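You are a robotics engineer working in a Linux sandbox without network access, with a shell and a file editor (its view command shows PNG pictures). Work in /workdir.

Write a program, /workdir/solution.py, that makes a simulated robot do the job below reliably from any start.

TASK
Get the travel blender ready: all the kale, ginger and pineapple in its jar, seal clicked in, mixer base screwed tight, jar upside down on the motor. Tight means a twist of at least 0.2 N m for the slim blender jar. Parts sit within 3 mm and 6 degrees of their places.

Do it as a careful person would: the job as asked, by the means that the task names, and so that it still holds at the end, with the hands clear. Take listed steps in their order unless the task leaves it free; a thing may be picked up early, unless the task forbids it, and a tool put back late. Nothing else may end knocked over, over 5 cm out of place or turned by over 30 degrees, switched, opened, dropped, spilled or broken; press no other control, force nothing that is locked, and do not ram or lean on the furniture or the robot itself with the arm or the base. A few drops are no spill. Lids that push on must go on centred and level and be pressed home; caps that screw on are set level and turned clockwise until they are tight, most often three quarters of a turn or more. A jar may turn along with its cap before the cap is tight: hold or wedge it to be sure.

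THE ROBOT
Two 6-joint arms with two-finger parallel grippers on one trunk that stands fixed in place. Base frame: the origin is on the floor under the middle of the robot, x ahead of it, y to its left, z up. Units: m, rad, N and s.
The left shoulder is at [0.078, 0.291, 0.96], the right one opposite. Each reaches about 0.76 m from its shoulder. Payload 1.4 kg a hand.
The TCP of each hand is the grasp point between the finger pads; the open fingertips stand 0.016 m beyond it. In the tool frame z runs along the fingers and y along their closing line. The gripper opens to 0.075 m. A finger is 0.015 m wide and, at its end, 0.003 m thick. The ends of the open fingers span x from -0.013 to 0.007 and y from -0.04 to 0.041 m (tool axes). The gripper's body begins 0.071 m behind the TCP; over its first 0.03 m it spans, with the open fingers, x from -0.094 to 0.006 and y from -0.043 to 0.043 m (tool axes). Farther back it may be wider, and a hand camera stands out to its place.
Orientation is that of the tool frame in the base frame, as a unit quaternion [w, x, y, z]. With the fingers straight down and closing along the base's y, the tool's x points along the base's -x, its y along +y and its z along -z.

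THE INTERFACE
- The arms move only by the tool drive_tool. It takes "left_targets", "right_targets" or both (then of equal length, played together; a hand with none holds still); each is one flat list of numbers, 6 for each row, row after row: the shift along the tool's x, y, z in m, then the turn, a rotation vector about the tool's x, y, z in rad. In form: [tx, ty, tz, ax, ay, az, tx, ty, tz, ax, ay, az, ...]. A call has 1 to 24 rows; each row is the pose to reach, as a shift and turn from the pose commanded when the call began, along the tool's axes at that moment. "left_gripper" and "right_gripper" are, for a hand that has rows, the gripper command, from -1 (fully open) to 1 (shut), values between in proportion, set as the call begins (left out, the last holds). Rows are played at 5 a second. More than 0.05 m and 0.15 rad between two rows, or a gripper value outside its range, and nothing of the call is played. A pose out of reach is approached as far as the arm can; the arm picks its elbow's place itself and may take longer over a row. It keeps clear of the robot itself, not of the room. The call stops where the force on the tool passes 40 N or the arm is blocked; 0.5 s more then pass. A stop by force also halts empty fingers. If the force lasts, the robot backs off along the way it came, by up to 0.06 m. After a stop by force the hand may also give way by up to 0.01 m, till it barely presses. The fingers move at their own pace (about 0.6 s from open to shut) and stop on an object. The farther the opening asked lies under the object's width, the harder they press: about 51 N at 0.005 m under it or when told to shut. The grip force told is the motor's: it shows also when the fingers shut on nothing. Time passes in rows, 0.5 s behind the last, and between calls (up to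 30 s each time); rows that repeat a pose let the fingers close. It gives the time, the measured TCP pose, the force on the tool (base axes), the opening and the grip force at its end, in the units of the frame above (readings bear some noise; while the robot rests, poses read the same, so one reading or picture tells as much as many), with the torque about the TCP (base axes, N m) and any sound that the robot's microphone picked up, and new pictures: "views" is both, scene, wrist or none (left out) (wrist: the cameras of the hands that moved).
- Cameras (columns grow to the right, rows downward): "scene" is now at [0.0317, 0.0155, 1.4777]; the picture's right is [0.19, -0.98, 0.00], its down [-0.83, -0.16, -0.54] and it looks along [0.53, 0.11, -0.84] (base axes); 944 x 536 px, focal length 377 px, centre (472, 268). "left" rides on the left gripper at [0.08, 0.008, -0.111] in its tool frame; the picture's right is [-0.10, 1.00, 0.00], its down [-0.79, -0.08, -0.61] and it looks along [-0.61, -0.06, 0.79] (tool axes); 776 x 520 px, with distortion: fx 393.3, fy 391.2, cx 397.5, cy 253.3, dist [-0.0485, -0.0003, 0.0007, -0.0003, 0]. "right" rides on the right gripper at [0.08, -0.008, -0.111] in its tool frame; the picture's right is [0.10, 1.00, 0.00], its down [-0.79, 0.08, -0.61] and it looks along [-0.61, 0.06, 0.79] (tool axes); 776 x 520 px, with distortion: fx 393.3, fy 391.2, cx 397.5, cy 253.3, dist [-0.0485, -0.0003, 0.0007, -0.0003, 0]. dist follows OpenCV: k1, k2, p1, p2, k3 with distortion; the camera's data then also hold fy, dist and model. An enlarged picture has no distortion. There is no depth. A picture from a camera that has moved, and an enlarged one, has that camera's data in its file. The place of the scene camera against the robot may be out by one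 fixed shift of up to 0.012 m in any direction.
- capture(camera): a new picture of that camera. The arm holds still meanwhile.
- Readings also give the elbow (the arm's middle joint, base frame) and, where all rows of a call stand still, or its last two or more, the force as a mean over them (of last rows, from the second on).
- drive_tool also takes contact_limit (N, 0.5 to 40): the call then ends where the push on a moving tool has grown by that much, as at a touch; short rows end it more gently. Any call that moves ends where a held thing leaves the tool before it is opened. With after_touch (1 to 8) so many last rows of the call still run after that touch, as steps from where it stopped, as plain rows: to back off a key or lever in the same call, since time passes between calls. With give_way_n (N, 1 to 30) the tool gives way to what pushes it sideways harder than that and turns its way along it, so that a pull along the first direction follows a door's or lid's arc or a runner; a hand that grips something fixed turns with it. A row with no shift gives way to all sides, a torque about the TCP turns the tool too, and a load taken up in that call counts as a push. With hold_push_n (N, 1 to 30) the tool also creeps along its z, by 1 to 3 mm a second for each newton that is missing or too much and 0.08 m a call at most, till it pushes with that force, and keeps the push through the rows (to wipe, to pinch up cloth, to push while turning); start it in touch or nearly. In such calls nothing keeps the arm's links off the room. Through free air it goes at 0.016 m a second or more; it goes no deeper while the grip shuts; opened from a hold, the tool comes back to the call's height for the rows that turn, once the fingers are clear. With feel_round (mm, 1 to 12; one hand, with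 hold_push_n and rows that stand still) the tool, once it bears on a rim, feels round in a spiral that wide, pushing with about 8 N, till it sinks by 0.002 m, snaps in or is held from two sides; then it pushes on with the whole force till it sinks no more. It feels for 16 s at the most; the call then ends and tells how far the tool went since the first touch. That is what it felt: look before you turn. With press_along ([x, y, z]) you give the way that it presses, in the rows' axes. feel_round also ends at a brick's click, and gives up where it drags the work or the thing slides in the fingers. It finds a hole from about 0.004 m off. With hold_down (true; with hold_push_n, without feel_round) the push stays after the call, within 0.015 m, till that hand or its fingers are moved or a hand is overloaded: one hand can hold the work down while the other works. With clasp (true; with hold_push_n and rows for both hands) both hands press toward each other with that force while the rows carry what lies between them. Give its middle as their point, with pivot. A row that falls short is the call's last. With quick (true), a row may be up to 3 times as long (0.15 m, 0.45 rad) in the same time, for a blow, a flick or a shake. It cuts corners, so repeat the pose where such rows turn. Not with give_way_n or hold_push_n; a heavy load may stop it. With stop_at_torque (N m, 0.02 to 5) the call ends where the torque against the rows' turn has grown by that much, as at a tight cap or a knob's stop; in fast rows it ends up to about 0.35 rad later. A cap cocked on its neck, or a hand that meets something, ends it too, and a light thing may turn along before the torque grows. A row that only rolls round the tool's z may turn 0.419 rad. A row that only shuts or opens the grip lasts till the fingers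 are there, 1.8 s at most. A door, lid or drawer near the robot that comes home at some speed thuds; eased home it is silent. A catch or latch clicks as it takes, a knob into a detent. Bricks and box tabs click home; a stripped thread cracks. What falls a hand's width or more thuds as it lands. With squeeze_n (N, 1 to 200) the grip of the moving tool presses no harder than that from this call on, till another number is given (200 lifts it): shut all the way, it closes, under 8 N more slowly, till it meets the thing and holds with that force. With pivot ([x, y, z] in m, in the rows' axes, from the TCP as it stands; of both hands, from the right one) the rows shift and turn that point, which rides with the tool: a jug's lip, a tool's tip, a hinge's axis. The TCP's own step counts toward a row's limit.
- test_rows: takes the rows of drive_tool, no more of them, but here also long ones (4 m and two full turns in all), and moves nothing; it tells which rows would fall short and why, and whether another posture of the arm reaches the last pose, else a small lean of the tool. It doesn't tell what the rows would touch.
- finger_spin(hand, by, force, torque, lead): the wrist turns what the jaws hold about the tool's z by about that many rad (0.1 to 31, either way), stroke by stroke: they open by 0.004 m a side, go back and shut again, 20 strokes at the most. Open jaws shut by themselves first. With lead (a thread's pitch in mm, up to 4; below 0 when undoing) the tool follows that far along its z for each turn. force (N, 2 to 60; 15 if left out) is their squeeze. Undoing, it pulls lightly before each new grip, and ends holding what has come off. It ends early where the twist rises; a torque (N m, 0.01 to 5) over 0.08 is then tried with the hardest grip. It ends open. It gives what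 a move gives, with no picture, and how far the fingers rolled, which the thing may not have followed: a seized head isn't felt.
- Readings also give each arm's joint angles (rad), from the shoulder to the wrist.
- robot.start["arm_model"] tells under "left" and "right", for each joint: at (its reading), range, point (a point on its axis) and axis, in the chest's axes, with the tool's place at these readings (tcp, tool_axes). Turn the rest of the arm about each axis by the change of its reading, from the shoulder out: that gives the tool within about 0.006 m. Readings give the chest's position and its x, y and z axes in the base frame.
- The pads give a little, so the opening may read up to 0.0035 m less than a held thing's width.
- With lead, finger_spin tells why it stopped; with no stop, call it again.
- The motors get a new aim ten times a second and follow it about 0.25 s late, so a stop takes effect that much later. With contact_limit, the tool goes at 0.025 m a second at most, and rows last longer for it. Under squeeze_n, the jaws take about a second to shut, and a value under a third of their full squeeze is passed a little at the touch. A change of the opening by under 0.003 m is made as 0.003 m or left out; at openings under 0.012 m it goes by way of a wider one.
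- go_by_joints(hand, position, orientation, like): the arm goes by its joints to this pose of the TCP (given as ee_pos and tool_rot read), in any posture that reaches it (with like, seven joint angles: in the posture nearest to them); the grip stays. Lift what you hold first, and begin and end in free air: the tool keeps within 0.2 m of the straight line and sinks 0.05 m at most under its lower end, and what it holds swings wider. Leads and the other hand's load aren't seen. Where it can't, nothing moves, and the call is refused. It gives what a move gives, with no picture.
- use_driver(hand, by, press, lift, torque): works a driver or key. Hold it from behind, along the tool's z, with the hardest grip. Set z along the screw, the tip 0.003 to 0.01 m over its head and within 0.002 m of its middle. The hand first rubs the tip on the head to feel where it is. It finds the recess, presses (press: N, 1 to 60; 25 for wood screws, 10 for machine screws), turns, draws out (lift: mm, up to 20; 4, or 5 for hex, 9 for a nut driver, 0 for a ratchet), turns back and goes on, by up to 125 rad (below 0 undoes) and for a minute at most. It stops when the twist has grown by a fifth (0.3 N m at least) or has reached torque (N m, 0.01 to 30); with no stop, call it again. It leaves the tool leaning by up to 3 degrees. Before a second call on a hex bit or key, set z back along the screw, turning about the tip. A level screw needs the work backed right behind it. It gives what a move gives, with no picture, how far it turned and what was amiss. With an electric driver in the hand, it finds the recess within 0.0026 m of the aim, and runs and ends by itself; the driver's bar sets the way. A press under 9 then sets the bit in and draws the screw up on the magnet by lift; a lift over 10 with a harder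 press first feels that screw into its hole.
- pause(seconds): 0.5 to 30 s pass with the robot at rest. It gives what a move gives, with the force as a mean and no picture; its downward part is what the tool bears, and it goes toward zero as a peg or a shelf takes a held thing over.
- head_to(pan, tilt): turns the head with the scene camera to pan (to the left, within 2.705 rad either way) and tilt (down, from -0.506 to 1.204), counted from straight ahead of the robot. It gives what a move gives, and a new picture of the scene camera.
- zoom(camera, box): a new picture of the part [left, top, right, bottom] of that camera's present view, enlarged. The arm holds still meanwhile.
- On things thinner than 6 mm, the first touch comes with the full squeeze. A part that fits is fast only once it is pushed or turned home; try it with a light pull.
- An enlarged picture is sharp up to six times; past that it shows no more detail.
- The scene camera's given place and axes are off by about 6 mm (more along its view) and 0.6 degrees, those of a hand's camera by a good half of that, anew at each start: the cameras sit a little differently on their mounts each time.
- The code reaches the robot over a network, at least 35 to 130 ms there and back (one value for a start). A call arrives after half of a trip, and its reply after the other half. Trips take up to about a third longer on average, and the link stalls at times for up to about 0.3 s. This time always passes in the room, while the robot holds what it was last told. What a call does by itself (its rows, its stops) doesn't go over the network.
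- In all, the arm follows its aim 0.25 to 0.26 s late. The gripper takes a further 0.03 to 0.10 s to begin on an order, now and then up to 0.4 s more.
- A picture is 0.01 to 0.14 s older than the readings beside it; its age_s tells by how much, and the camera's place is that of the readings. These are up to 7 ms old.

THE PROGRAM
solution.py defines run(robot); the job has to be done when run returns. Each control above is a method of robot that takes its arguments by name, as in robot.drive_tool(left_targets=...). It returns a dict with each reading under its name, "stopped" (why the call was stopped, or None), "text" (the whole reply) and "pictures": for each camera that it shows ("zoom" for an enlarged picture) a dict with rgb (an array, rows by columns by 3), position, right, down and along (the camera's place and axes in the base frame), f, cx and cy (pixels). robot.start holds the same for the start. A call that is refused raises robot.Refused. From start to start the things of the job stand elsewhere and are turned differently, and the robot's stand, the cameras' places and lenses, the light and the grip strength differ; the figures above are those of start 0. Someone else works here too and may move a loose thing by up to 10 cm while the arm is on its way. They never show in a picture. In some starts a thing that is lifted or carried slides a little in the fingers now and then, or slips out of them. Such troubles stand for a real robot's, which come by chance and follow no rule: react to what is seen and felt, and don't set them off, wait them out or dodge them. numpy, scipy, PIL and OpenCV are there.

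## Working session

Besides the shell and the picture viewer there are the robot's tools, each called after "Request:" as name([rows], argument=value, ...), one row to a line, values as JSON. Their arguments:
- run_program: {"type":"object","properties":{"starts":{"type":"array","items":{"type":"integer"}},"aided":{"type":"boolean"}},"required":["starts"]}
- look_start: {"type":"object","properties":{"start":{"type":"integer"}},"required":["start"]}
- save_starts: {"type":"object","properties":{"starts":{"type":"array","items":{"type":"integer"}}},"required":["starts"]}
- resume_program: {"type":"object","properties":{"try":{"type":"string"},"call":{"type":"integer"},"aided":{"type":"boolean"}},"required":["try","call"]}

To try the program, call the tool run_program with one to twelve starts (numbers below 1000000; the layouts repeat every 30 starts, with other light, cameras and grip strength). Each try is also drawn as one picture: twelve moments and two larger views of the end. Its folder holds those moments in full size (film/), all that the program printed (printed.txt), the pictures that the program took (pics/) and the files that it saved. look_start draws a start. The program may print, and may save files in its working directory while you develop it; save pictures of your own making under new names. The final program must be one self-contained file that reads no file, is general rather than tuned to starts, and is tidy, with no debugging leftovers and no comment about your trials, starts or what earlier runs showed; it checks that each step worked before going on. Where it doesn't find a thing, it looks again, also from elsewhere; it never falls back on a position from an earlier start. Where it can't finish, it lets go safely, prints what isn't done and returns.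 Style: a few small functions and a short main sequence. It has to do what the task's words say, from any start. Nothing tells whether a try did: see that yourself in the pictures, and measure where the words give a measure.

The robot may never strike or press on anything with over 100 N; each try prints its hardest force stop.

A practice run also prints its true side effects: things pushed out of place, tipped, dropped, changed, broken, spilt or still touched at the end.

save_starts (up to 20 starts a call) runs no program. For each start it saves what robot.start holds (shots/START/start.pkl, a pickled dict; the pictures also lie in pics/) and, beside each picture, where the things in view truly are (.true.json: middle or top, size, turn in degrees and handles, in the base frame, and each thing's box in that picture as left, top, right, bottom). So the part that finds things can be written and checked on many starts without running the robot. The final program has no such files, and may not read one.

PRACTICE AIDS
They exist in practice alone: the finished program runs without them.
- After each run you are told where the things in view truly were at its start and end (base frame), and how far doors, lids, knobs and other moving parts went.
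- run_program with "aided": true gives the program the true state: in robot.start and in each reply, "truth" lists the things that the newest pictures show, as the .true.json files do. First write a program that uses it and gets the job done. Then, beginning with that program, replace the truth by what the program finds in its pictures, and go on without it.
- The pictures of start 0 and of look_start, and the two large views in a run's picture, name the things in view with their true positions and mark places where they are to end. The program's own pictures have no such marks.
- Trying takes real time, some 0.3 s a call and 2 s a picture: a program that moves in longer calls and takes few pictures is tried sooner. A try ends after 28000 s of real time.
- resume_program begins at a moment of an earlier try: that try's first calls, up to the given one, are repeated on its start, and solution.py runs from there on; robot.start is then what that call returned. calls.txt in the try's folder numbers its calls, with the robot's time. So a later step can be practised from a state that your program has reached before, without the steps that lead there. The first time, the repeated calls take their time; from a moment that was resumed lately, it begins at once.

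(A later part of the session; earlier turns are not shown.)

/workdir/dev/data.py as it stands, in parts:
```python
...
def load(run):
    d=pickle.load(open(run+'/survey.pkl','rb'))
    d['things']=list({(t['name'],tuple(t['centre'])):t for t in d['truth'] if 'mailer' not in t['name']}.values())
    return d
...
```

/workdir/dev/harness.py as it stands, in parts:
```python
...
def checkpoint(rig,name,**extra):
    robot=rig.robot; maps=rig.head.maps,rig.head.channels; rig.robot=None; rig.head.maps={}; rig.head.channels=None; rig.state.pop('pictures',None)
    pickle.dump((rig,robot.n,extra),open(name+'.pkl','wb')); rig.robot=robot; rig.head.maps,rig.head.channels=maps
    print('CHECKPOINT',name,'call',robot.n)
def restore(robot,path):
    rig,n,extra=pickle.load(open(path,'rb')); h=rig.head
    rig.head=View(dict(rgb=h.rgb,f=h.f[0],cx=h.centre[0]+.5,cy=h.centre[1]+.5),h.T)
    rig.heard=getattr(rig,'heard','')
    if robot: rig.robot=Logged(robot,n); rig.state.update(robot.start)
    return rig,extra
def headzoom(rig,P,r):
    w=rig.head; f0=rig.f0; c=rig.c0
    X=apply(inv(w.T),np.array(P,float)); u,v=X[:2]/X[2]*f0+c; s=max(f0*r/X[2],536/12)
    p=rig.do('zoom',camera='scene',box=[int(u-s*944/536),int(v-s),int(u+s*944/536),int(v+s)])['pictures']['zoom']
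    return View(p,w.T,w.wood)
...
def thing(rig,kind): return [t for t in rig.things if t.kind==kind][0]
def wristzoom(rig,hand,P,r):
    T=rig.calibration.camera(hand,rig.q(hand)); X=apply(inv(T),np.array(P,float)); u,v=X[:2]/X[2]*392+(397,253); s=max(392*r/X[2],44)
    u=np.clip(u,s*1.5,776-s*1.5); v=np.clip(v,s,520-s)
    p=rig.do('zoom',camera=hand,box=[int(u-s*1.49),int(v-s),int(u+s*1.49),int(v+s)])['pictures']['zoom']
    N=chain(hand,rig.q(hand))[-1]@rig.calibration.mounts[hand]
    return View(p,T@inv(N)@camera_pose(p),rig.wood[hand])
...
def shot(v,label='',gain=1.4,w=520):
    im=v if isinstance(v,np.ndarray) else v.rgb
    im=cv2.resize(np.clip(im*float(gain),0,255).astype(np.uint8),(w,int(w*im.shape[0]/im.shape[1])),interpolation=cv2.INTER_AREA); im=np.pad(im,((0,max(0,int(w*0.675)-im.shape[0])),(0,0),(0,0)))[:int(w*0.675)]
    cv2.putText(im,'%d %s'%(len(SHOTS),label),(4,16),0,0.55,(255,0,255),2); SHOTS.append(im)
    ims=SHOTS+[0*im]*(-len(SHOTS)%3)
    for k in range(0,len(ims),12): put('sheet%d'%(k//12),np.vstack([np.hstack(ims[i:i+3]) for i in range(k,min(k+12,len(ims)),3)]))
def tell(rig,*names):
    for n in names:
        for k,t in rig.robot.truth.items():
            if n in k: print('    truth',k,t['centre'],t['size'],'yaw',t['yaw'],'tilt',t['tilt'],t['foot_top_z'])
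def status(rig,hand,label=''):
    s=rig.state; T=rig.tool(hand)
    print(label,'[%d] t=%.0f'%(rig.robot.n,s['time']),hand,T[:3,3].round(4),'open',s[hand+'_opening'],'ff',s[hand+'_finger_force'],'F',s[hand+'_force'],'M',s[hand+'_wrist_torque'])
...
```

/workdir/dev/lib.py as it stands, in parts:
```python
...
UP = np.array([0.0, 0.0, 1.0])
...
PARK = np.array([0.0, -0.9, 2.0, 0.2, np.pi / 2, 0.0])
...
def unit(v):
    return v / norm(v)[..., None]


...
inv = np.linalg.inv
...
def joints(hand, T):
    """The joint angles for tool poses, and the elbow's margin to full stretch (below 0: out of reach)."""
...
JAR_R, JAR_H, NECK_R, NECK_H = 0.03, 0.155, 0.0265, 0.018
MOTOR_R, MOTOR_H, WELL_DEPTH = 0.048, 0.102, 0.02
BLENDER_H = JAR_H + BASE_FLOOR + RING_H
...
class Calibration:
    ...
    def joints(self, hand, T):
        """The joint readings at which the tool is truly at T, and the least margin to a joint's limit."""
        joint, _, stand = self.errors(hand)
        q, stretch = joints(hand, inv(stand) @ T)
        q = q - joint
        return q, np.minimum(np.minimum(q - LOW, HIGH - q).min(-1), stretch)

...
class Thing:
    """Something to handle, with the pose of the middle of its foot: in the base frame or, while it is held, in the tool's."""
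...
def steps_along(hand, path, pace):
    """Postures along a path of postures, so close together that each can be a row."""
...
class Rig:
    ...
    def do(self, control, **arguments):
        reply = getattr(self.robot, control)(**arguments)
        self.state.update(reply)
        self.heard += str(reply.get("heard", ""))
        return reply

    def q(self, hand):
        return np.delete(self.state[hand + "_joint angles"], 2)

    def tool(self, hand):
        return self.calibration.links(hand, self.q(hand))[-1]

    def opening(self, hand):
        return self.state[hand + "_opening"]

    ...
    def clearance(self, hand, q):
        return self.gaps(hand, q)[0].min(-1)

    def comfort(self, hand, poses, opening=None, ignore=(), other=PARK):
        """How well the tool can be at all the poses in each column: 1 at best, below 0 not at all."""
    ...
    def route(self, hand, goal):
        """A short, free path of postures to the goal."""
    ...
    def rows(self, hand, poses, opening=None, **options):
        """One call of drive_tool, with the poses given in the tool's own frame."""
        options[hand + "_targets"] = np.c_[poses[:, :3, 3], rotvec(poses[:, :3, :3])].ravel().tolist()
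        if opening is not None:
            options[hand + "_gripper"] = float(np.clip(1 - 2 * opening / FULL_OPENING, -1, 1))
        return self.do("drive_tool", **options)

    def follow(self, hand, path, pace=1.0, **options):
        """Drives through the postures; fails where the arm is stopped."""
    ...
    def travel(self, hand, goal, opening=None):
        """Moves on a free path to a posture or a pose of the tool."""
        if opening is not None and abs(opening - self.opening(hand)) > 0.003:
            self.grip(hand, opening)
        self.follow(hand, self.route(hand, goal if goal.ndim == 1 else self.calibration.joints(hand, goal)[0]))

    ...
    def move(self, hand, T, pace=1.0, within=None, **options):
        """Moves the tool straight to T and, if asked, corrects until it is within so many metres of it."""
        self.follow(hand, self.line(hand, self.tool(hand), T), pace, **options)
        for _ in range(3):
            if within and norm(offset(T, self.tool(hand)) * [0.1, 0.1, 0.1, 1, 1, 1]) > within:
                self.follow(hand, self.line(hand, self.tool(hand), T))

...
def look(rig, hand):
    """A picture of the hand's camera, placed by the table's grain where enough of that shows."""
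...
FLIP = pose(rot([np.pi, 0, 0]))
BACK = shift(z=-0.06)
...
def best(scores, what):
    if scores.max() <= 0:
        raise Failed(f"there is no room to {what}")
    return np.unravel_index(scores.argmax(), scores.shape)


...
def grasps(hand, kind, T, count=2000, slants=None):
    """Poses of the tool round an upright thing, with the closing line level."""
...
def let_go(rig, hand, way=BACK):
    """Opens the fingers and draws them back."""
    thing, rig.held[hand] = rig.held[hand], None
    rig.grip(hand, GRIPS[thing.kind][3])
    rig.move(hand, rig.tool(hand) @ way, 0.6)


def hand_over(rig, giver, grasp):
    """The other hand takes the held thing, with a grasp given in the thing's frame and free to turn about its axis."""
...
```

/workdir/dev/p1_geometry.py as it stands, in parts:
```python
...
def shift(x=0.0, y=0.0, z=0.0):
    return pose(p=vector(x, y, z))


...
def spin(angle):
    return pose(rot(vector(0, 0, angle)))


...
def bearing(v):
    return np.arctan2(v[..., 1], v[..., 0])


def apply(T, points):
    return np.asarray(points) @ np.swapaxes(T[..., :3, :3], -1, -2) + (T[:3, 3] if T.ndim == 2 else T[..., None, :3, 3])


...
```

```bash
cd /workdir; cat runs/027_start62/printed.txt | head -60; ls runs/027_start62; cat runs/023_start62/solution.py; cat runs/016_start62/solution.py; grep -n "" shots/2/*.true.json | head -5; ls shots/2 shots/2/pics
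```

```text
2510
[0.3818 0.4344 0.5175 0.5406 0.5543 0.6191 0.6368 0.6393 0.6628 0.6829] 0.5982117574587501 0.6829248454750332 [0.356 0.248 0.752] [ 0.995  -0.0353 -0.0933] [ 1.3419  1.2291  0.9179 -0.1201  2.9539  0.4561] (array([[ 0.0819,  0.2236,  1.7924,  1.0797,  1.5957,  0.817 ],
       [ 0.14  ,  0.2718,  1.7314,  1.0924,  1.5958,  0.3418],
       [ 0.2079,  0.2825,  1.7178,  1.0955,  1.5959, -0.1237],
       [ 0.2728,  0.2535,  1.7554,  1.0872,  1.596 , -0.5921],
       [ 0.0822,  0.2022,  1.6582,  1.2352,  1.5957,  0.8173]]), array([0.4563, 0.4436, 0.4405, 0.4488, 0.3008]))
down [147] t=223 right [0.3549 0.248  0.8657] open 0.0592 ff 35.7 F [-0.7, -2.5, 3.1] M [-0.04, 0.15, 0.04]
[[ 0.8566  0.516  -0.0089  0.3576]
 [-0.5161  0.8565 -0.0093  0.2489]
 [ 0.0028  0.0125  0.9999  0.7543]
 [ 0.      0.      0.      1.    ]]
above rel [ 0.2 -0.1 20.1] ang 2.90 F [1.2, -1.1, -0.4] M [0.06, -0.01, 0.01] H [0.8, -1.2, 2.2] 0.07 | true [  1.   3. 102.] [0.364, 0.246, 0.83] 123.0 85.0 179 180
on rel [-1.7 -1.9  2.2] ang 2.89 F [-0.5, 0.4, 1.3] M [0.15, 0.07, 0.02] H [0.3, -1.2, 2.0] -0.09 | true [-2.  0. 86.] [0.365, 0.247, 0.83] 123.0 85.0 179 179
CHECKPOINT on call 154
0 rel [ 0.1 -0.3  0.6] ang 1.30 F [1.7, -1.2, 5.8] M [0.0, -0.06, 0.0] H [0.4, 0.3, 2.4] -0.04 | true [ 0.  0. 85.] [0.365, 0.246, 0.829] 32.0 85.0 180 180
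back rel [6.1 3.7 0. ] ang 2.90 F [5.4, 4.2, 2.7] M [0.11, -0.01, -0.29] H [-1.7, -0.8, 2.0] 0.27 | true [ 0.  0. 85.] [0.362, 0.244, 0.83] 31.0 84.0 179 179
1 rel [-7.5  2.1  0.6] ang 1.34 F [-1.0, 2.6, 0.0] M [0.4, -0.31, 0.09] H [-1.4, 0.4, 3.7] -0.04 | true [-1.  1. 84.] [0.363, 0.242, 0.83] -65.0 84.0 179 179
back rel [-0.7 -1.6  5.2] ang 2.89 F [-2.1, 0.0, 0.1] M [0.0, 0.01, 0.04] H [0.6, -1.9, 0.5] 0.03 | true [ 0.  3. 85.] [0.367, 0.245, 0.83] 38.0 82.0 178 178
2 rel [1.1 0.7 3.7] ang 1.30 F [2.2, -0.3, -0.6] M [-0.14, -0.09, 0.06] H [0.9, 4.6, -1.4] -0.04 | true [ 0.  0. 84.] [0.367, 0.245, 0.83] -54.0 81.0 180 180
back rel [-0.1  1.   6.2] ang 2.89 F [1.0, -1.2, 1.1] M [0.04, -0.01, -0.03] H [0.4, 2.1, -0.2] -0.04 | true [ 0.  1. 84.] [0.367, 0.245, 0.83] -53.0 81.0 179 179
3 rel [0.2 0.3 4.5] ang 1.30 F [-2.3, -0.1, -1.2] M [-0.06, -0.16, 0.04] H [0.8, 2.0, -0.3] -0.03 | true [-1.  1. 83.] [0.366, 0.245, 0.83] -144.0 81.0 179 179
back rel [0.2 1.2 5.9] ang 2.89 F [-1.5, -0.1, -0.2] M [0.04, 0.0, -0.03] H [0.3, -0.4, -0.3] -0.02 | true [-1.  1. 83.] [0.366, 0.245, 0.83] -144.0 81.0 179 179
4 rel [ 1.6 -0.9  4.6] ang 1.34 F [-1.9, -0.2, -0.6] M [-0.05, -0.08, 0.35] H [0.6, 1.0, -0.2] -0.27 | true [ 0.  1. 82.] [0.366, 0.244, 0.831] 127.0 81.0 179 179
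back rel [0.3 1.5 5.5] ang 2.88 F [0.7, -0.8, 1.0] M [0.02, -0.01, -0.02] H [-0.2, 0.9, -1.1] 0.0 | true [ 0.  2. 82.] [0.366, 0.244, 0.83] 127.0 81.0 179 179
  [190] drive_tool {'stop_at_torque': 0.4, 'views': 'wrist'} -> stopped in row 4 (left hand): the torque grew by the amount asked; the commanded pose is now the measured one stopped in row 4 (left hand): the torque grew by the amount asked; the commanded pose is now the measured one
5 rel [ 1.7 -1.   6.4] ang 2.74 F [0.1, 0.2, -0.4] M [-0.09, -0.01, -0.06] H [0.3, 0.9, 0.1] 0.02 | true [ 0.  2. 82.] [0.366, 0.243, 0.83] 118.0 80.0 179 179
CHECKPOINT stopped call 190
more rel [ 1.7 -1.5  6. ] ang 2.73 F [-1.8, 0.0, 0.1] M [-0.05, -0.03, 0.3] H [0.4, 1.3, -0.7] -0.24 | true [ 0.  2. 82.] [0.366, 0.242, 0.83] 118.0 80.0 179 179
more rel [ 2.7 -2.4  5.7] ang 2.73 F [1.4, -0.3, 0.6] M [-0.04, 0.02, 0.53] H [-0.1, 1.0, -1.1] -0.51 | true [ 0.  2. 82.] [0.367, 0.241, 0.83] 118.0 80.0 179 179
more rel [ 3.9 -1.8  6.1] ang 2.70 F [-1.9, -1.2, 0.7] M [0.05, -0.01, 0.51] H [-0.7, 1.6, 0.5] -0.46 | true [ 0.  2. 81.] [0.368, 0.24, 0.831] 115.0 78.0 178 178
more rel [ 3.9 -2.4  5.9] ang 2.69 F [-0.1, -0.7, 0.2] M [-0.05, 0.02, 0.73] H [0.3, 0.8, -0.7] -0.67 | true [ 0.  3. 82.] [0.368, 0.237, 0.831] 115.0 77.0 178 178
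CHECKPOINT tight call 195
calls.txt
film
film.png
on.pkl
pics
printed.txt
sheet0.png
solution.py
stopped.pkl
tight.pkl
import sys; sys.path.insert(0,'/workdir/dev')
from harness import *
def run(robot):
    rig,_=restore(robot,'/workdir/runs/016_start62/tucked.pkl')
    base=thing(rig,'base'); h='left'; H=-0.67
    def top(z,s=0,dx=0): return pose(aim(H,s),base.at+[-dx*np.cos(H),-dx*np.sin(H),0.036+z])@shift(x=-0.005,z=-0.016)
    for op,s,dx in ((0.041,0.22,0.007),):
        rig.move(h,top(0.04,s,dx),opening=op)
        rig.move(h,top(0.002,s,dx),0.5,0.0007)
        for F in (5,10,16,24):
            r=rig.rows(h,np.tile(np.eye(4),(16,1,1)),hold_push_n=F,press_along=(rig.tool(h)[:3,:3].T@-UP).tolist()); c=apply(rig.tool(h),[0.005,0,0.016])-base.at
            print(F,'->',rig.opening(h),'corner',spin(-H)[:3,:3]@c,rig.state['left_force'],set(r)-set(robot.start))
            shot(wristzoom(rig,h,base.at+0.03*UP,0.03),'pressed'); tell(rig,'seal')
        rig.move(h,top(0.03,s,dx),opening=0.0378)
        shot(wristzoom(rig,h,base.at+0.03*UP,0.03),'up'); tell(rig,'seal','mixer')
    checkpoint(rig,'pressed')
import sys; sys.path.insert(0,'/workdir/dev')
from harness import *
def run(robot):
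    rig,_=restore(robot,'/workdir/runs/015_start62/dropped.pkl')
    base=thing(rig,'base'); h='left'; base.T=shift(-0.005,0.004)@base.T
    R=aim(0.9-np.pi/2-0.0,0.0)
    top=lambda z,R=R: pose(R,base.at+[0,0,0.036+z])@shift(z=-0.016)
    q,m=rig.calibration.joints(h,top(0.05)); print(m)
    rig.travel(h,q,opening=0.066); v=look(rig,h); s,T=fit([v],SHAPES['base'],base.T,[0,0,0,.002,.002,0]); print(s,T[:3,3],base.at); base.T=T
    R=aim(-0.7+np.pi/2,0); print(rig.calibration.joints(h,top(0.05,R)))
    rig.move(h,top(0.02,R)); rig.move(h,top(0.001,R),0.4,0.0007); status(rig,h,'hover'); shot(wristzoom(rig,h,base.at+0.036*UP,0.04),'hover')
    rig.grip(h,0.048,5); shot(wristzoom(rig,h,base.at+0.036*UP,0.04),'tuck'); tell(rig,'seal','mixer')
    rig.move(h,top(0.04,R)); shot(wristzoom(rig,h,base.at+0.03*UP,0.04),'up'); tell(rig,'seal','mixer')
    checkpoint(rig,'tucked')
    for op in (0.042,0.038):
        rig.grip(h,op); rig.move(h,top(0.0,R),0.5,0.0007)
        r=rig.rows(h,np.tile(np.eye(4),(14,1,1)),hold_push_n=8); status(rig,h,'pressed %g'%op); print('depth',apply(inv(base.T)@rig.tool(h),[0,0,0.016]))
        shot(wristzoom(rig,h,base.at+0.03*UP,0.04),'pressed'); tell(rig,'seal','mixer')
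        r=rig.rows(h,np.tile(np.eye(4),(14,1,1)),hold_push_n=20); status(rig,h,'pressed %g'%op); print('depth',apply(inv(base.T)@rig.tool(h),[0,0,0.016]))
        shot(wristzoom(rig,h,base.at+0.03*UP,0.04),'pressed'); tell(rig,'seal','mixer')
        rig.move(h,top(0.04,R)); shot(wristzoom(rig,h,base.at+0.03*UP,0.04),'up'); tell(rig,'seal','mixer')
shots/2:
pics
start.pkl

shots/2/pics:
000_left.json
000_left.png
000_left.true.json
000_right.json
000_right.png
000_right.true.json
000_scene.json
000_scene.png
000_scene.true.jsongrep: shots/2/*.true.json: No such file or directory
```

View /workdir/start0/pics/000_scene.png

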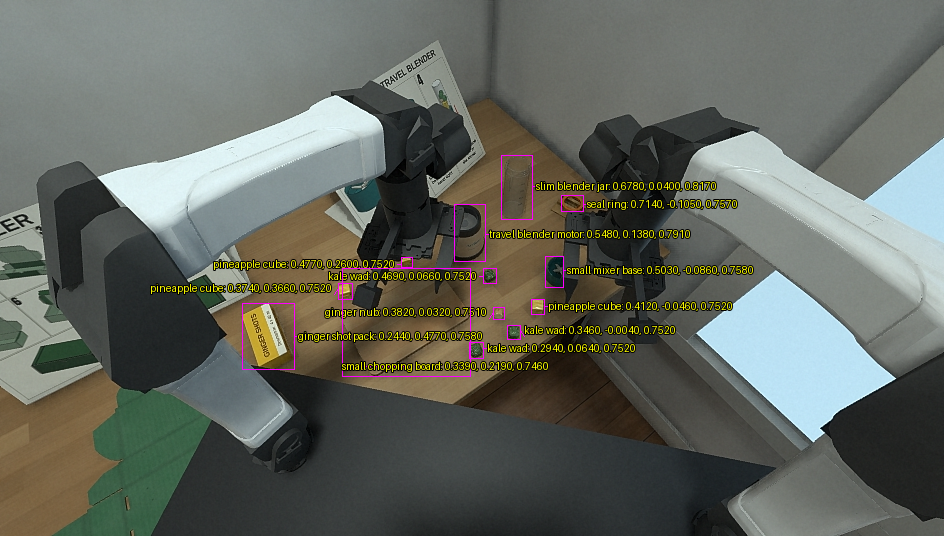

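```bash
cd /workdir; head -c 1500 tab.txt; echo; cat tab.py; ls runs | tr '\n' ' '; ls runs/011_start30; cat dev/t_design.py
```

```text
START 0 [0.2919, 0.1628, 0.9929] [0.3134, -0.1146, 0.993] [0.195, 1.0] [-0.0001, -0.0002, 0.9598]
    ginger nub [0.382, 0.032, 0.751] [0.024, 0.022, 0.023] -90.0 0 [0.74, 0.763] 
    ginger shot pack [0.244, 0.477, 0.758] [0.125, 0.054, 0.036] 43.0 0 [0.74, 0.776] 
    kale wad [0.294, 0.064, 0.752] [0.023, 0.023, 0.023] 127.0 0 [0.74, 0.763] 
    kale wad [0.346, -0.004, 0.752] [0.023, 0.023, 0.023] 98.0 0 [0.74, 0.763] 
    kale wad [0.469, 0.066, 0.752] [0.023, 0.023, 0.023] 38.0 0 [0.74, 0.763] 
    pineapple cube [0.374, 0.366, 0.752] [0.023, 0.023, 0.023] 120.0 0 [0.74, 0.763] 
    pineapple cube [0.412, -0.046, 0.752] [0.023, 0.023, 0.023] 93.0 0 [0.74, 0.763] 
    pineapple cube [0.477, 0.26, 0.752] [0.023, 0.023, 0.023] 31.0 0 [0.74, 0.763] 
    seal ring [0.714, -0.105, 0.757] [0.054, 0.052, 0.004] -28.0 0 [0.755, 0.759] 
    slim blender jar [0.678, 0.04, 0.817] [0.06, 0.06, 0.155] 115.0 180 [0.74, 0.895] 
    small chopping board [0.339, 0.219, 0.746] [0.23, 0.15, 0.012] -45.0 0 [0.74, 0.752] 
    small mixer base [0.503, -0.086, 0.758] [0.06, 0.06, 0.036] 124.0 0 [0.74, 0.776] 
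    travel blender motor [0.548, 0.138, 0.791] [0.096, 0.096, 0.102] -45.0 0 [0.74, 0.842] 
START 1 [0.3075, 0.1292, 0.9929] [0.3068, -0.1298, 0.9934] [0.253, 1.03] [0.0, -0.0001, 0.9601]
    ginger nub [0.464, 0.261, 0.751] [0.024, 0.022, 0.023] -83.0 0 [0.74, 0.763] 
    ginger shot pack [0.244, 0.477, 0.758] [0.125, 0.054, 0.036] 43.0 0 [0.74, 0.776] 
    kale wad [0.357, 0.022, 0.752]
import json,glob,pickle,numpy as np
for s in range(30):
    th={}
    for c in ['scene','left','right']:
        for t in json.load(open(f'shots/{s}/pics/000_{c}.true.json'))['things']:
            th[(t['name'],tuple(t.get('centre',[0])))]=t
    st=pickle.load(open(f'shots/{s}/start.pkl','rb'))
    print('START',s,st['left_ee_pos'],st['right_ee_pos'],st['head pan, tilt'],st['chest position'])
    for k in sorted(th):
        t=th[k]
        print('   ',t['name'],t.get('centre'),t.get('size'),t.get('yaw'),t.get('tilt'),t.get('foot_top_z'), {a:b for a,b in t.items() if a not in('name','centre','size','yaw','tilt','foot_top_z','box')} or '')
002_start1 004_start22 005_start22 006_start0 007_start0 008_start30 008_start41 008_start43 008_start48 008_start52 008_start59 009_start0 010_start0 011_start60 011_start62 011_start64 011_start69 011_start73 011_start78 011_start80 011_start82 011_start86 011_start89 012_start62 013_start62 014_start62 015_start62 016_start62 017_start62 018_start62 019_start62 020_start62 021_start62 022_start62 023_start62 024_start62 025_start62 026_start62 027_start62 from lib import *
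import kin
np.set_printoptions(precision=2,suppress=True,linewidth=200)
rng=np.random.default_rng(0)
q=rng.uniform([0,-.5,.6,-.5,.3,-1.9],[1,1,2,1.5,2.8,1.9],(5,6))
for h in SIDE:
    T=chain(h,q)[3]; print(abs(T[2]-kin.chain(h,q[2])[1]).max(), abs(joints(h,T)[0]-q).max())
h='left'
M=pose(np.array([[-0.1,1,0],[-.79,-.08,-.61],[-.61,-.06,.79]]).T,[0.08,0.008,-0.111])
N=300000
q=rng.uniform([-.2,-.7,.5,-.6,.2,-1.85],[1.3,1.3,2.5,1.45,2.95,1.85],(N,6))
L=chain(h,q); T=L[3]; C=T@M; c=C[:,:3,3]; d=C[:,:3,:3]@unit(np.array([0,-0.25,1.]))
pts=np.concatenate([apply(T,[[0,0,.02],[.1,0,-.11],[-.09,.08,-.07],[-.09,-.08,-.07],[0,.08,-.07],[0,-.08,-.07],[-.09,0,-.17],[0,0,-.17]]),L[2][:,None,:3,3]],1)
g=c+d*((0.74-c[:,2])/d[:,2])[:,None]
ok=(d[:,2]<-0.6)&(pts[...,2].min(1)>0.935)&(c[:,2]<1.12)&(pts[...,0].min(1)>0.2)&(pts[...,0].max(1)<0.56)&(pts[...,1].min(1)>-0.15)&(pts[...,1].max(1)<0.33)&(((pts[...,0]+abs(pts[...,1]))/2**.5).max(1)<0.5)&(norm(g[:,:2]-[0.47,0.02])<0.08)
q=q[ok]; print(len(q)); print(q.min(0),q.max(0))
def jac(q,cam):
    def F(x):
        T=twist(x[6:12],np.array([.06,.3,.96]))@chain(h,q+x[:6])[3]
        return T@M@twist(x[12:18])@inv(M) if cam else T
    T0=F(np.zeros(18)); J=[]
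    for e in np.eye(18)*1e-5:
        T=F(e); J.append(np.c_[rotvec(T[:,:3,:3]@T0[:,:3,:3].transpose(0,2,1))/0.003,(T[:,:3,3]-T0[:,:3,3])/0.001]/1e-5)
    return np.stack(J,-1)
J=jac(q,True); I=np.einsum('nki,nkj->nij',J,J)
P0=np.diag(1/np.array([.015]*3+[.05]*3+[.01]*3+[.01]*3+[.006]*3+[.003]*3)**2)
n=4000
Tt=np.concatenate([pose(aim(rng.uniform(-1.5,0.3,n),rng.uniform(0,1.5,n)),np.c_[rng.uniform(.25,.7,n),rng.uniform(-.1,.4,n),rng.uniform(.76,.9,n)]),pose(aim(rng.uniform(-3,3,n),1.57,np.pi),np.c_[rng.uniform(.3,.45,n),rng.uniform(-.1,.1,n),rng.uniform(.84,.9,n)])])
qt,m=joints(h,Tt); qt=qt[(m>0)&(qt>LOW).all(1)&(qt<HIGH).all(1)]; Jt=jac(qt,False); A=np.einsum('nki,nkj->ij',Jt,Jt)/len(qt)
for K in (6,8,10):
    sel=list(rng.integers(len(q),size=K))
    for it in range(4*K):
        k=it%K; H=P0+sum(I[i] for j,i in enumerate(sel) if j!=k)
        v=np.einsum('nij,ji->n',inv(H+I),A); sel[k]=v.argmin()
    print(K,np.sqrt(v.min()/6)); print(q[sel][np.argsort(q[sel][:,5])])ls: cannot access 'runs/011_start30': No such file or directory
```

```bash
cd /workdir; cat > dev/layouts.py <<'E'
import json,glob,numpy as np
def layout(s):
    th={}
    for c in ['scene','left','right']:
        for t in json.load(open(f'/workdir/shots/{s}/pics/000_{c}.true.json'))['things']:
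            th[(t['name'],tuple(t.get('centre',[0])))]=t
    return list(th.values())
if __name__=='__main__':
  for s in range(30):
    L=layout(s); o='%2d'%s
    for k in ('jar','mixer','seal','motor','board'):
        t=[t for t in L if k in t['name']]
        if not t: o+=' %s ---------------------'%k; continue
        p=np.array(t[0]['centre'][:2]); o+=' %s %.2f %5.2f'%(k[:3],*p)
        if k!='board': o+=' (L%.2f R%.2f)'%(np.hypot(*(p-[.06,.3])),np.hypot(*(p-[.06,-.3])))
    f=[np.array(t['centre'][:2]) for t in L if any(k in t['name'] for k in('kale','nub','cube'))]
    o+=' food %d far %.2f'%(len(f),max(min(np.hypot(*(p-[.06,.3])),np.hypot(*(p-[.06,-.3]))) for p in f))
    print(o)
E
python3 dev/layouts.py
```

```text
 0 jar 0.68  0.04 (L0.67 R0.71) mix 0.50 -0.09 (L0.59 R0.49) sea 0.71 -0.10 (L0.77 R0.68) mot 0.55  0.14 (L0.51 R0.66) boa 0.34  0.22 food 7 far 0.47
 1 jar 0.61  0.02 (L0.61 R0.64) mix 0.48 -0.11 (L0.58 R0.46) sea 0.73 -0.06 (L0.76 R0.72) mot 0.55  0.14 (L0.51 R0.66) boa 0.34  0.22 food 7 far 0.50
 2 jar 0.60  0.06 (L0.59 R0.64) mix 0.40  0.12 (L0.39 R0.54) sea 0.53 -0.09 (L0.61 R0.52) mot 0.51  0.17 (L0.47 R0.65) boa 0.30  0.26 food 7 far 0.60
 3 jar 0.58  0.06 (L0.57 R0.63) mix 0.49  0.01 (L0.52 R0.53) sea 0.68 -0.02 (L0.70 R0.68) mot 0.55  0.21 (L0.50 R0.71) boa 0.34  0.27 food 7 far 0.44
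 4 jar 0.64 -0.02 (L0.66 R0.64) mix 0.54 -0.16 (L0.66 R0.50) sea 0.73 -0.18 (L0.82 R0.68) mot 0.55  0.07 (L0.54 R0.61) boa 0.34  0.15 food 7 far 0.67
 5 jar 0.65 -0.01 (L0.67 R0.66) mix 0.55 -0.03 (L0.59 R0.56) sea 0.57 -0.16 (L0.69 R0.53) mot 0.55  0.14 (L0.51 R0.66) boa 0.35  0.21 food 6 far 0.48
 6 jar 0.59  0.01 (L0.60 R0.61) mix 0.31 -0.04 (L0.42 R0.36) sea 0.58 -0.21 (L0.73 R0.53) mot 0.51  0.10 (L0.49 R0.61) boa 0.30  0.18 food 7 far 0.54
 7 jar 0.64  0.02 (L0.64 R0.66) mix 0.31  0.06 (L0.35 R0.44) sea 0.72 -0.12 (L0.78 R0.68) mot 0.55  0.14 (L0.51 R0.66) boa 0.34  0.22 food 7 far 0.52
 8 jar 0.61  0.21 (L0.56 R0.75) mix 0.50  0.32 (L0.44 R0.76) sea 0.69 -0.05 (L0.72 R0.68) mot 0.51  0.17 (L0.47 R0.65) boa 0.31  0.24 food 7 far 0.55
 9 jar 0.65  0.14 (L0.61 R0.73) mix 0.51  0.04 (L0.52 R0.57) sea 0.65 -0.08 (L0.70 R0.63) mot 0.55  0.21 (L0.50 R0.71) boa 0.33  0.29 food 7 far 0.43
10 jar 0.53  0.05 (L0.53 R0.58) mix 0.43 -0.05 (L0.51 R0.45) sea 0.63 -0.06 (L0.68 R0.62) mot 0.48  0.14 (L0.45 R0.60) boa 0.27  0.22 food 7 far 0.57
11 jar 0.73 -0.05 (L0.75 R0.71) mix 0.57 -0.15 (L0.68 R0.53) sea 0.59 -0.29 (L0.80 R0.53) mot 0.58  0.03 (L0.59 R0.62) boa 0.33  0.12 food 7 far 0.52
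12 jar 0.68  0.01 (L0.68 R0.69) mix 0.51 -0.16 (L0.64 R0.47) sea 0.65 -0.09 (L0.70 R0.62) mot 0.55  0.07 (L0.54 R0.61) boa 0.34  0.15 food 7 far 0.48
13 jar 0.57 -0.41 (L0.87 R0.52) mix 0.34 -0.39 (L0.74 R0.29) sea 0.50 -0.54 (L0.95 R0.50) mot 0.54 -0.24 (L0.72 R0.48) boa 0.45 -0.04 food 7 far 0.59
14 jar 0.68  0.14 (L0.65 R0.76) mix 0.48 -0.05 (L0.54 R0.49) sea 0.68  0.00 (L0.68 R0.69) mot 0.55  0.21 (L0.50 R0.71) boa 0.33  0.27 food 7 far 0.54
15 jar 0.65  0.09 (L0.62 R0.70) mix 0.50  0.02 (L0.52 R0.55) sea 0.62 -0.10 (L0.69 R0.59) mot 0.51  0.17 (L0.47 R0.65) boa 0.30  0.25 food 7 far 0.58
16 jar 0.55 -0.00 (L0.57 R0.57) mix 0.54 -0.22 (L0.70 R0.48) sea 0.64 -0.06 (L0.69 R0.63) mot 0.51  0.10 (L0.49 R0.61) boa 0.30  0.18 food 7 far 0.49
17 jar 0.66  0.01 (L0.66 R0.67) mix 0.41 -0.07 (L0.51 R0.42) sea 0.65 -0.15 (L0.75 R0.61) mot 0.55  0.14 (L0.51 R0.66) boa 0.33  0.26 food 7 far 0.54
18 jar 0.37 -0.53 (L0.89 R0.39) mix 0.55 -0.58 (L1.01 R0.57) seal --------------------- mot 0.43 -0.39 (L0.79 R0.39) boa 0.33 -0.14 food 6 far 0.46
19 jar 0.71 -0.07 (L0.75 R0.69) mix 0.51 -0.10 (L0.61 R0.49) sea 0.67 -0.23 (L0.81 R0.61) mot 0.62  0.07 (L0.61 R0.67) boa 0.41  0.15 food 7 far 0.53
20 jar 0.66 -0.05 (L0.70 R0.65) mix 0.70 -0.27 (L0.86 R0.64) sea 0.58 -0.22 (L0.74 R0.53) mot 0.55  0.07 (L0.54 R0.61) boa 0.31  0.18 food 7 far 0.48
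21 jar 0.66 -0.01 (L0.67 R0.67) mix 0.49 -0.14 (L0.62 R0.46) sea 0.73 -0.12 (L0.79 R0.69) mot 0.55  0.07 (L0.54 R0.61) boa 0.34  0.15 food 7 far 0.53
22 jar 0.52 -0.23 (L0.70 R0.47) mix 0.37 -0.23 (L0.61 R0.32) sea 0.44 -0.40 (L0.80 R0.39) motor --------------------- board --------------------- food 7 far 0.53
23 jar 0.66  0.12 (L0.62 R0.73) mix 0.47 -0.09 (L0.57 R0.46) sea 0.56  0.04 (L0.57 R0.61) mot 0.51  0.17 (L0.47 R0.65) boa 0.30  0.26 food 7 far 0.46
24 jar 0.57 -0.06 (L0.63 R0.56) mix 0.26  0.02 (L0.34 R0.38) sea 0.55 -0.18 (L0.69 R0.50) mot 0.51  0.10 (L0.49 R0.61) boa 0.31  0.16 food 7 far 0.62
25 jar 0.61  0.06 (L0.60 R0.66) mix 0.47 -0.01 (L0.51 R0.50) sea 0.68 -0.07 (L0.72 R0.66) mot 0.55  0.14 (L0.51 R0.66) boa 0.34  0.22 food 7 far 0.44
26 jar 0.57  0.05 (L0.57 R0.62) mix 0.69  0.15 (L0.65 R0.77) sea 0.64 -0.07 (L0.69 R0.62) mot 0.51  0.17 (L0.47 R0.65) boa 0.30  0.26 food 7 far 0.42
27 jar 0.68  0.05 (L0.67 R0.71) mix 0.36  0.01 (L0.42 R0.43) sea 0.60 -0.18 (L0.72 R0.56) mot 0.55  0.14 (L0.51 R0.66) boa 0.34  0.22 food 7 far 0.51
28 jar 0.63  0.02 (L0.64 R0.65) mix 0.52 -0.23 (L0.70 R0.46) sea 0.57 -0.14 (L0.67 R0.53) mot 0.51  0.10 (L0.49 R0.61) boa 0.32  0.19 food 7 far 0.44
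29 jar 0.65 -0.02 (L0.67 R0.65) mix 0.21  0.08 (L0.26 R0.41) sea 0.62 -0.19 (L0.74 R0.57) mot 0.51  0.10 (L0.49 R0.61) boa 0.30  0.18 food 7 far 0.45
```

```bash
cd /workdir; grep -E "kale|nub|cube" tab.txt | awk '{print $5}' | sort | uniq -c; grep -c . tab.txt; cat > solution.py <<'E'
import sys; sys.path.insert(0,'/workdir/dev')
from harness import *
def press(rig,h,F,rows=8,**k): return rig.rows(h,np.tile(np.eye(4),(rows,1,1)),hold_push_n=F,press_along=(-rig.tool(h)[2,:3]).tolist(),**k)
def run(robot):
    rig,_=restore(robot,'/workdir/runs/027_start62/tight.pkl')
    H,S='right','left'; jar=rig.held[H]; motor=thing(rig,'motor')
    let_go(rig,S); rig.held[H]=b=Thing('blender',jar.T@shift(z=BLENDER_H)@FLIP)
    rig.move(H,shift(z=0.04)@rig.tool(H),0.6); rig.travel(S,PARK)
    goal=shift(*motor.at+(MOTOR_H-WELL_DEPTH)*UP)
    G=grasps(S,'blender',goal); sc=rig.comfort(S,[G,G@BACK,shift(z=0.05)@G],0.075,[motor]); i=best(sc-0.2*abs(G[:,2,2]+0.85),'x'); G=G[i]; print(sc[i],G[:3,2])
    hand_over(rig,H,inv(goal)@G); status(rig,S,'taken'); b=rig.held[S]
    def rep(l):
        B=rig.tool(S)@b.T; print(l,'model foot',B[:3,3],'axis',B[:3,2],'base c',apply(B,[0,0,0.018]),'jar c',apply(B,[0,0,BLENDER_H-JAR_H/2])); tell(rig,'mixer','jar','motor'); return B
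    shot(headzoom(rig,(rig.tool(S)@b.T@shift(z=0.09))[:3,3],0.2)); shot(look(rig,S)); rep('taken')
    rig.travel(H,PARK); checkpoint(rig,'flipped',G=G)
    goal=shift(*goal[:3,3])@spin(bearing((G@b.T)[:3,0])); G=goal@inv(b.T)
    rig.travel(S,shift(z=0.06)@G); rig.move(S,shift(z=0.035)@G,0.5,0.001)
    P=motor.at+0.11*UP; shot(headzoom(rig,P,0.08)); shot(look(rig,S)); shot(wristzoom(rig,S,P,0.06)); rep('above'); checkpoint(rig,'above',G=G)
    r=press(rig,S,5,16,views='wrist'); rep('pressed'); status(rig,S); shot(headzoom(rig,P,0.08))
    let_go(rig,S); shot(headzoom(rig,P,0.08)); tell(rig,'mixer','jar','motor')
E
```

```text
     30 0.751]
    157 0.752]
     21 0.764]
456
```

Request:
resume_program(try="027_start62", call=195, aided=true)

```text
start 62: the program crashed; ended at 341 s after 17 calls; force stops 0; side effects: tb kale2 is still touched; picture: runs/028_start62/film.png
truly, at the start (base frame, m): small mixer base middle [0.399, 0.115, 0.758], turned 58.0 degrees; pineapple cube middle [0.462, 0.303, 0.752], turned -144.0 degrees; pineapple cube middle [0.395, -0.006, 0.752], turned 71.0 degrees; pineapple cube middle [0.634, 0.114, 0.752], turned 177.0 degrees; ginger nub middle [0.555, -0.002, 0.751], turned 91.0 degrees; kale wad middle [0.264, 0.431, 0.752], turned -174.0 degrees; kale wad middle [0.272, 0.086, 0.752], turned 51.0 degrees; kale wad middle [0.376, 0.338, 0.752], turned -30.0 degrees; seal ring middle [0.532, -0.086, 0.757], turned -38.0 degrees; slim blender jar middle [0.597, 0.055, 0.817], turned 122.0 degrees; small chopping board middle [0.304, 0.255, 0.746], turned -45.0 degrees; travel blender motor middle [0.513, 0.173, 0.791], turned -45.0 degrees; drying rest middle [0.532, -0.086, 0.747], turned -38.0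 degrees
truly, at the end (base frame, m): small mixer base middle [0.434, -0.013, 0.77], turned 93.0 degrees; pineapple cube middle [0.462, 0.303, 0.752], turned -144.0 degrees; pineapple cube middle [0.4, -0.06, 0.752], turned 92.0 degrees; pineapple cube middle [0.634, 0.114, 0.752], turned 177.0 degrees; ginger nub middle [0.555, -0.002, 0.751], turned 91.0 degrees; kale wad middle [0.264, 0.431, 0.752], turned -174.0 degrees; kale wad middle [0.037, -0.16, 0.061], turned 179.0 degrees; kale wad middle [0.376, 0.338, 0.752], turned -30.0 degrees; seal ring middle [0.432, -0.013, 0.77], turned 94.0 degrees; slim blender jar middle [0.352, -0.017, 0.77], turned 93.0 degrees; travel blender motor middle [0.513, 0.173, 0.791], turned -45.0 degrees; drying rest middle [0.533, -0.086, 0.747], turned -38.0 degrees; leaflet middle [0.706, 0.366, 0.873], turned -31.0 degrees; small chopping board middle [0.304, 0.255, 0.746], turned -45.0 degrees
truly, parts that move: green mailer right back ear turns from 90 (shut) to 0 (open) degrees: 0 at the start, 0 to 0 on the way, 0 at the end; green mailer right lid wing turns from 90 (shut) to 0 (open) degrees: 0 at the start, 0 to 0 on the way, 0 at the end
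1.0 [ 0.4743 -0.227  -0.8506]
hand over 1.0 [[ 0.7203 -0.529  -0.4487]
 [ 0.4098  0.0983  0.8661]] [[-0.2098  0.408  -0.8886]
 [ 0.4391  0.0141  0.8323]] [0.4676 0.9725 1.1206 1.0542 1.1301 1.6834] (array([ 0.3151,  0.321 ,  2.6593, -0.9653,  1.2954,  1.418 ]), np.float64(0.39473686154276955))
taken [208] t=331 left [0.4076 0.0989 0.8612] open 0.0582 ff 40.8 F [-0.2, -0.5, 0.5] M [0.14, 0.04, -0.01]
taken model foot [ 0.4572 -0.0377  0.7975] axis [-0.3094  0.8638  0.3977] base c [ 0.4516 -0.0221  0.8047] jar c [0.4264 0.0483 0.8371]
    truth small mixer base [0.459, -0.03, 0.801] [0.06, 0.06, 0.036] yaw 9.0 tilt 66 [0.757, 0.845]
    truth slim blender jar [0.433, 0.041, 0.835] [0.06, 0.06, 0.155] yaw 25.0 tilt 66 [0.771, 0.9]
    truth travel blender motor [0.513, 0.173, 0.791] [0.096, 0.096, 0.102] yaw -45.0 tilt 0 [0.74, 0.842]
CHECKPOINT flipped call 211
  [212] drive_tool {} -> stopped in row 11 (left hand): the held thing left the tool; the commanded pose is now the measured one heard: thud, thud | stopped in row 11 (left hand): the held thing left the tool; the commanded pose is now the measured one
Traceback (most recent call last):
  File "solution.py", line 17, in run
    rig.travel(S,shift(z=0.06)@G); rig.move(S,shift(z=0.035)@G,0.5,0.001)
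    ~~~~~~~~~~^^^^^^^^^^^^^^^^^^^
  File "/workdir/dev/lib.py", line 693, in travel
    self.follow(hand, self.route(hand, goal if goal.ndim == 1 else self.calibration.joints(hand, goal)[0]))
    ~~~~~~~~~~~^^^^^^^^^^^^^^^^^^^^^^^^^^^^^^^^^^^^^^^^^^^^^^^^^^^^^^^^^^^^^^^^^^^^^^^^^^^^^^^^^^^^^^^^^^^^
  File "/workdir/dev/lib.py", line 686, in follow
    raise Failed(f"the {hand} arm was stopped: {reply['stopped']}")
lib.Failed: the left arm was stopped: stopped in row 11 (left hand): the held thing left the tool; the commanded pose is now the measured one
```

View /workdir/runs/028_start62/film.png

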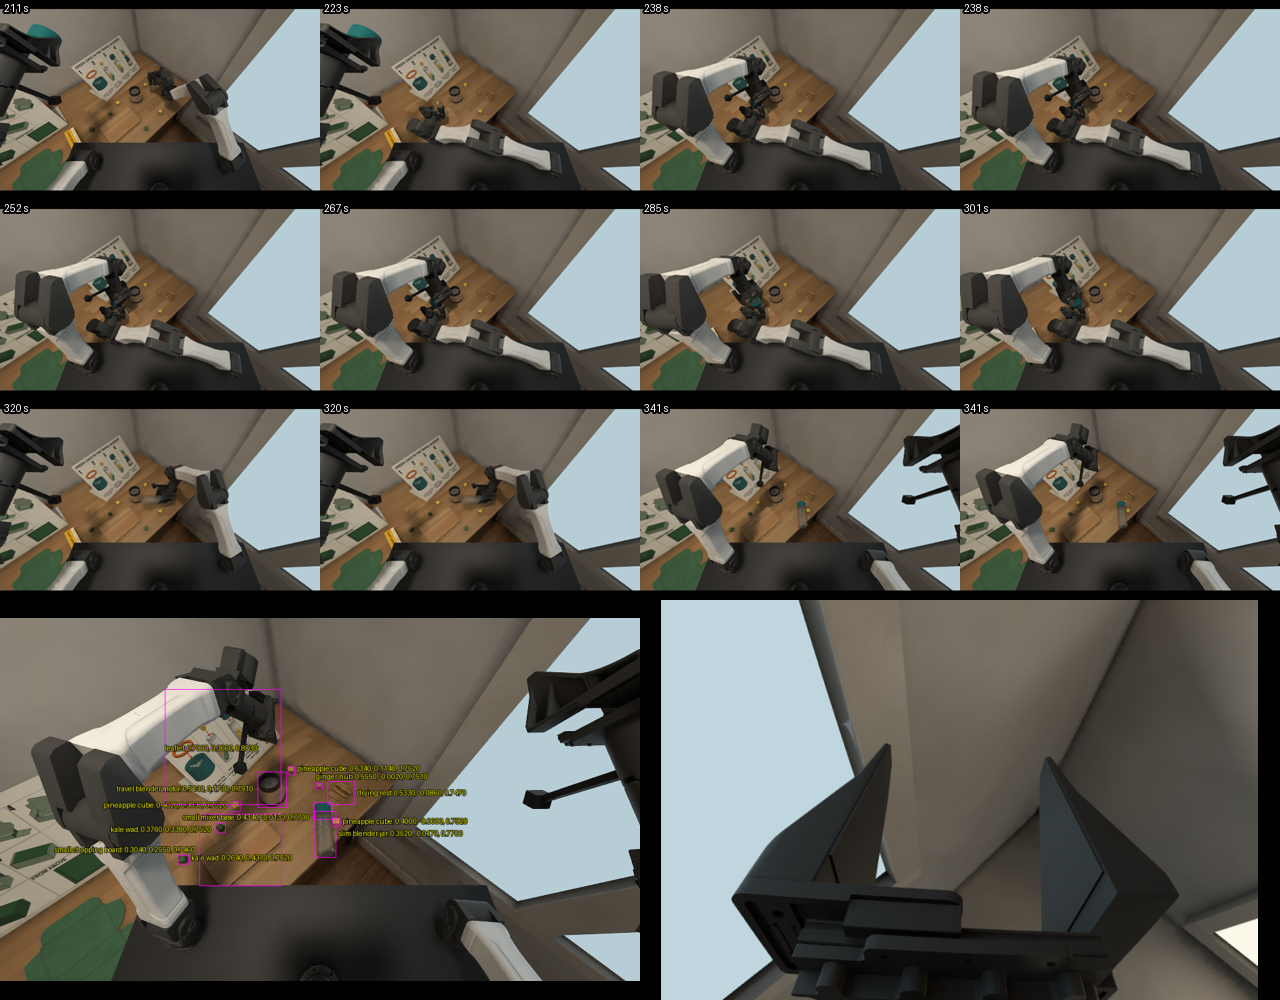

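View /workdir/runs/028_start62/sheet0.png

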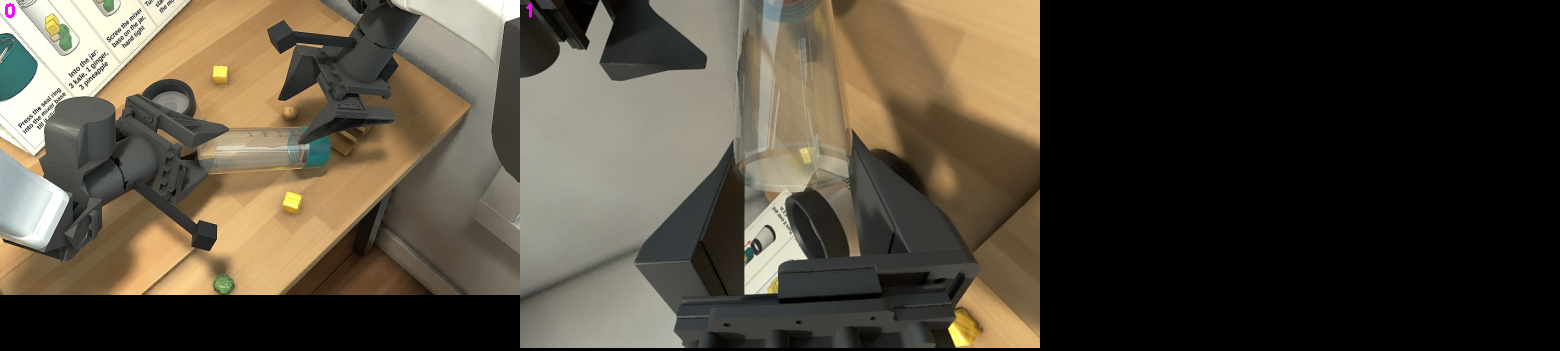

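```bash
cd /workdir; tail -22 runs/028_start62/calls.txt | cut -c1-200; ls runs/028_start62/film runs/028_start62/pics
```

```text
191 301.1 s zoom
192 302.4 s drive_tool
193 303.6 s drive_tool
194 304.8 s drive_tool
195 306.6 s drive_tool
196 308.1 s drive_tool
197 309.5 s drive_tool
198 310.7 s drive_tool
199 314.4 s drive_tool
200 320.4 s drive_tool
201 324.0 s drive_tool
202 325.2 s drive_tool
203 326.0 s drive_tool
204 326.8 s drive_tool
205 327.6 s drive_tool
206 328.8 s drive_tool
207 329.8 s drive_tool
208 331.0 s drive_tool
209 331.1 s zoom
210 331.2 s capture
211 337.0 s drive_tool
212 341.2 s drive_tool
runs/028_start62/film:
00_211s.png
01_223s.png
02_238s.png
03_238s.png
04_252s.png
05_267s.png
06_285s.png
07_301s.png
08_320s.png
09_320s.png
10_341s.png
11_341s.png

runs/028_start62/pics:
238_left.json
238_left.png
253_zoom.json
253_zoom.png
254_left.json
254_left.png
```

```bash
cd /workdir; cat >> dev/harness.py <<'E'
def track(rig,hand,label=''):
    """true blender pose against the model"""
    rig.do('capture',camera='scene'); rig.do('capture',camera=hand); t=rig.robot.truth; a,j=np.array(t['small mixer base']['centre']),np.array(t['slim blender jar']['centre'])
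    b=rig.held[hand]; B=rig.tool(hand)@b.T; ax=unit(j-a); R=rig.tool(hand)[:3,:3]
    print(label,'[%d] t=%.0f'%(rig.robot.n,rig.state['time']),'jar-model in blender frame',(B[:3,:3].T@(j-apply(B,[0,0,BLENDER_H-JAR_H/2]))*1000).round(1),'tool: jar',(apply(inv(rig.tool(hand)),j)*1000).round(1),'axis',(R.T@ax).round(3),'model',b.T[:3,2].round(3),'down',(-R[2]).round(2),'open',rig.opening(hand),rig.state[hand+'_finger_force'])
E
cat > solution.py <<'E'
import sys; sys.path.insert(0,'/workdir/dev')
from harness import *
import lib
def run(robot):
    rig,_=restore(robot,'/workdir/runs/027_start62/tight.pkl')
    H,S='right','left'; jar=rig.held[H]; motor=thing(rig,'motor')
    let_go(rig,S); rig.held[H]=b=Thing('blender',jar.T@shift(z=BLENDER_H)@FLIP); track(rig,H,'standing')
    rig.move(H,shift(z=0.04)@rig.tool(H),0.6); track(rig,H,'lifted'); rig.travel(S,PARK)
    goal=shift(*motor.at+(MOTOR_H-WELL_DEPTH)*UP)
    G=grasps(S,'blender',goal); sc=rig.comfort(S,[G,G@BACK,shift(z=0.05)@G],0.075,[motor]); i=best(sc-0.2*abs(G[:,2,2]+0.85),'x'); G=G[i]; print(sc[i],G[:3,2])
    co=lib.close_on
    def close(rig,h,t,T): track(rig,H,'offered'); co(rig,h,t,T); track(rig,H,'both H'); track(rig,S,'both S')
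    lib.close_on=close
    hand_over(rig,H,inv(goal)@G); track(rig,S,'taken'); b=rig.held[S]
    rig.travel(H,PARK); track(rig,S,'parked');
    goal=shift(*goal[:3,3])@spin(bearing((G@b.T)[:3,0])); G=goal@inv(b.T)
    path=steps_along(S,[rig.q(S)]+rig.route(S,rig.calibration.joints(S,shift(z=0.06)@G)[0]),1); print(len(path))
    for k in range(0,len(path),3):
        rig.follow(S,path[k:k+3]); track(rig,S,'way'); print(rig.clearance(S,rig.q(S)))
E
```

```text
(no output)
```

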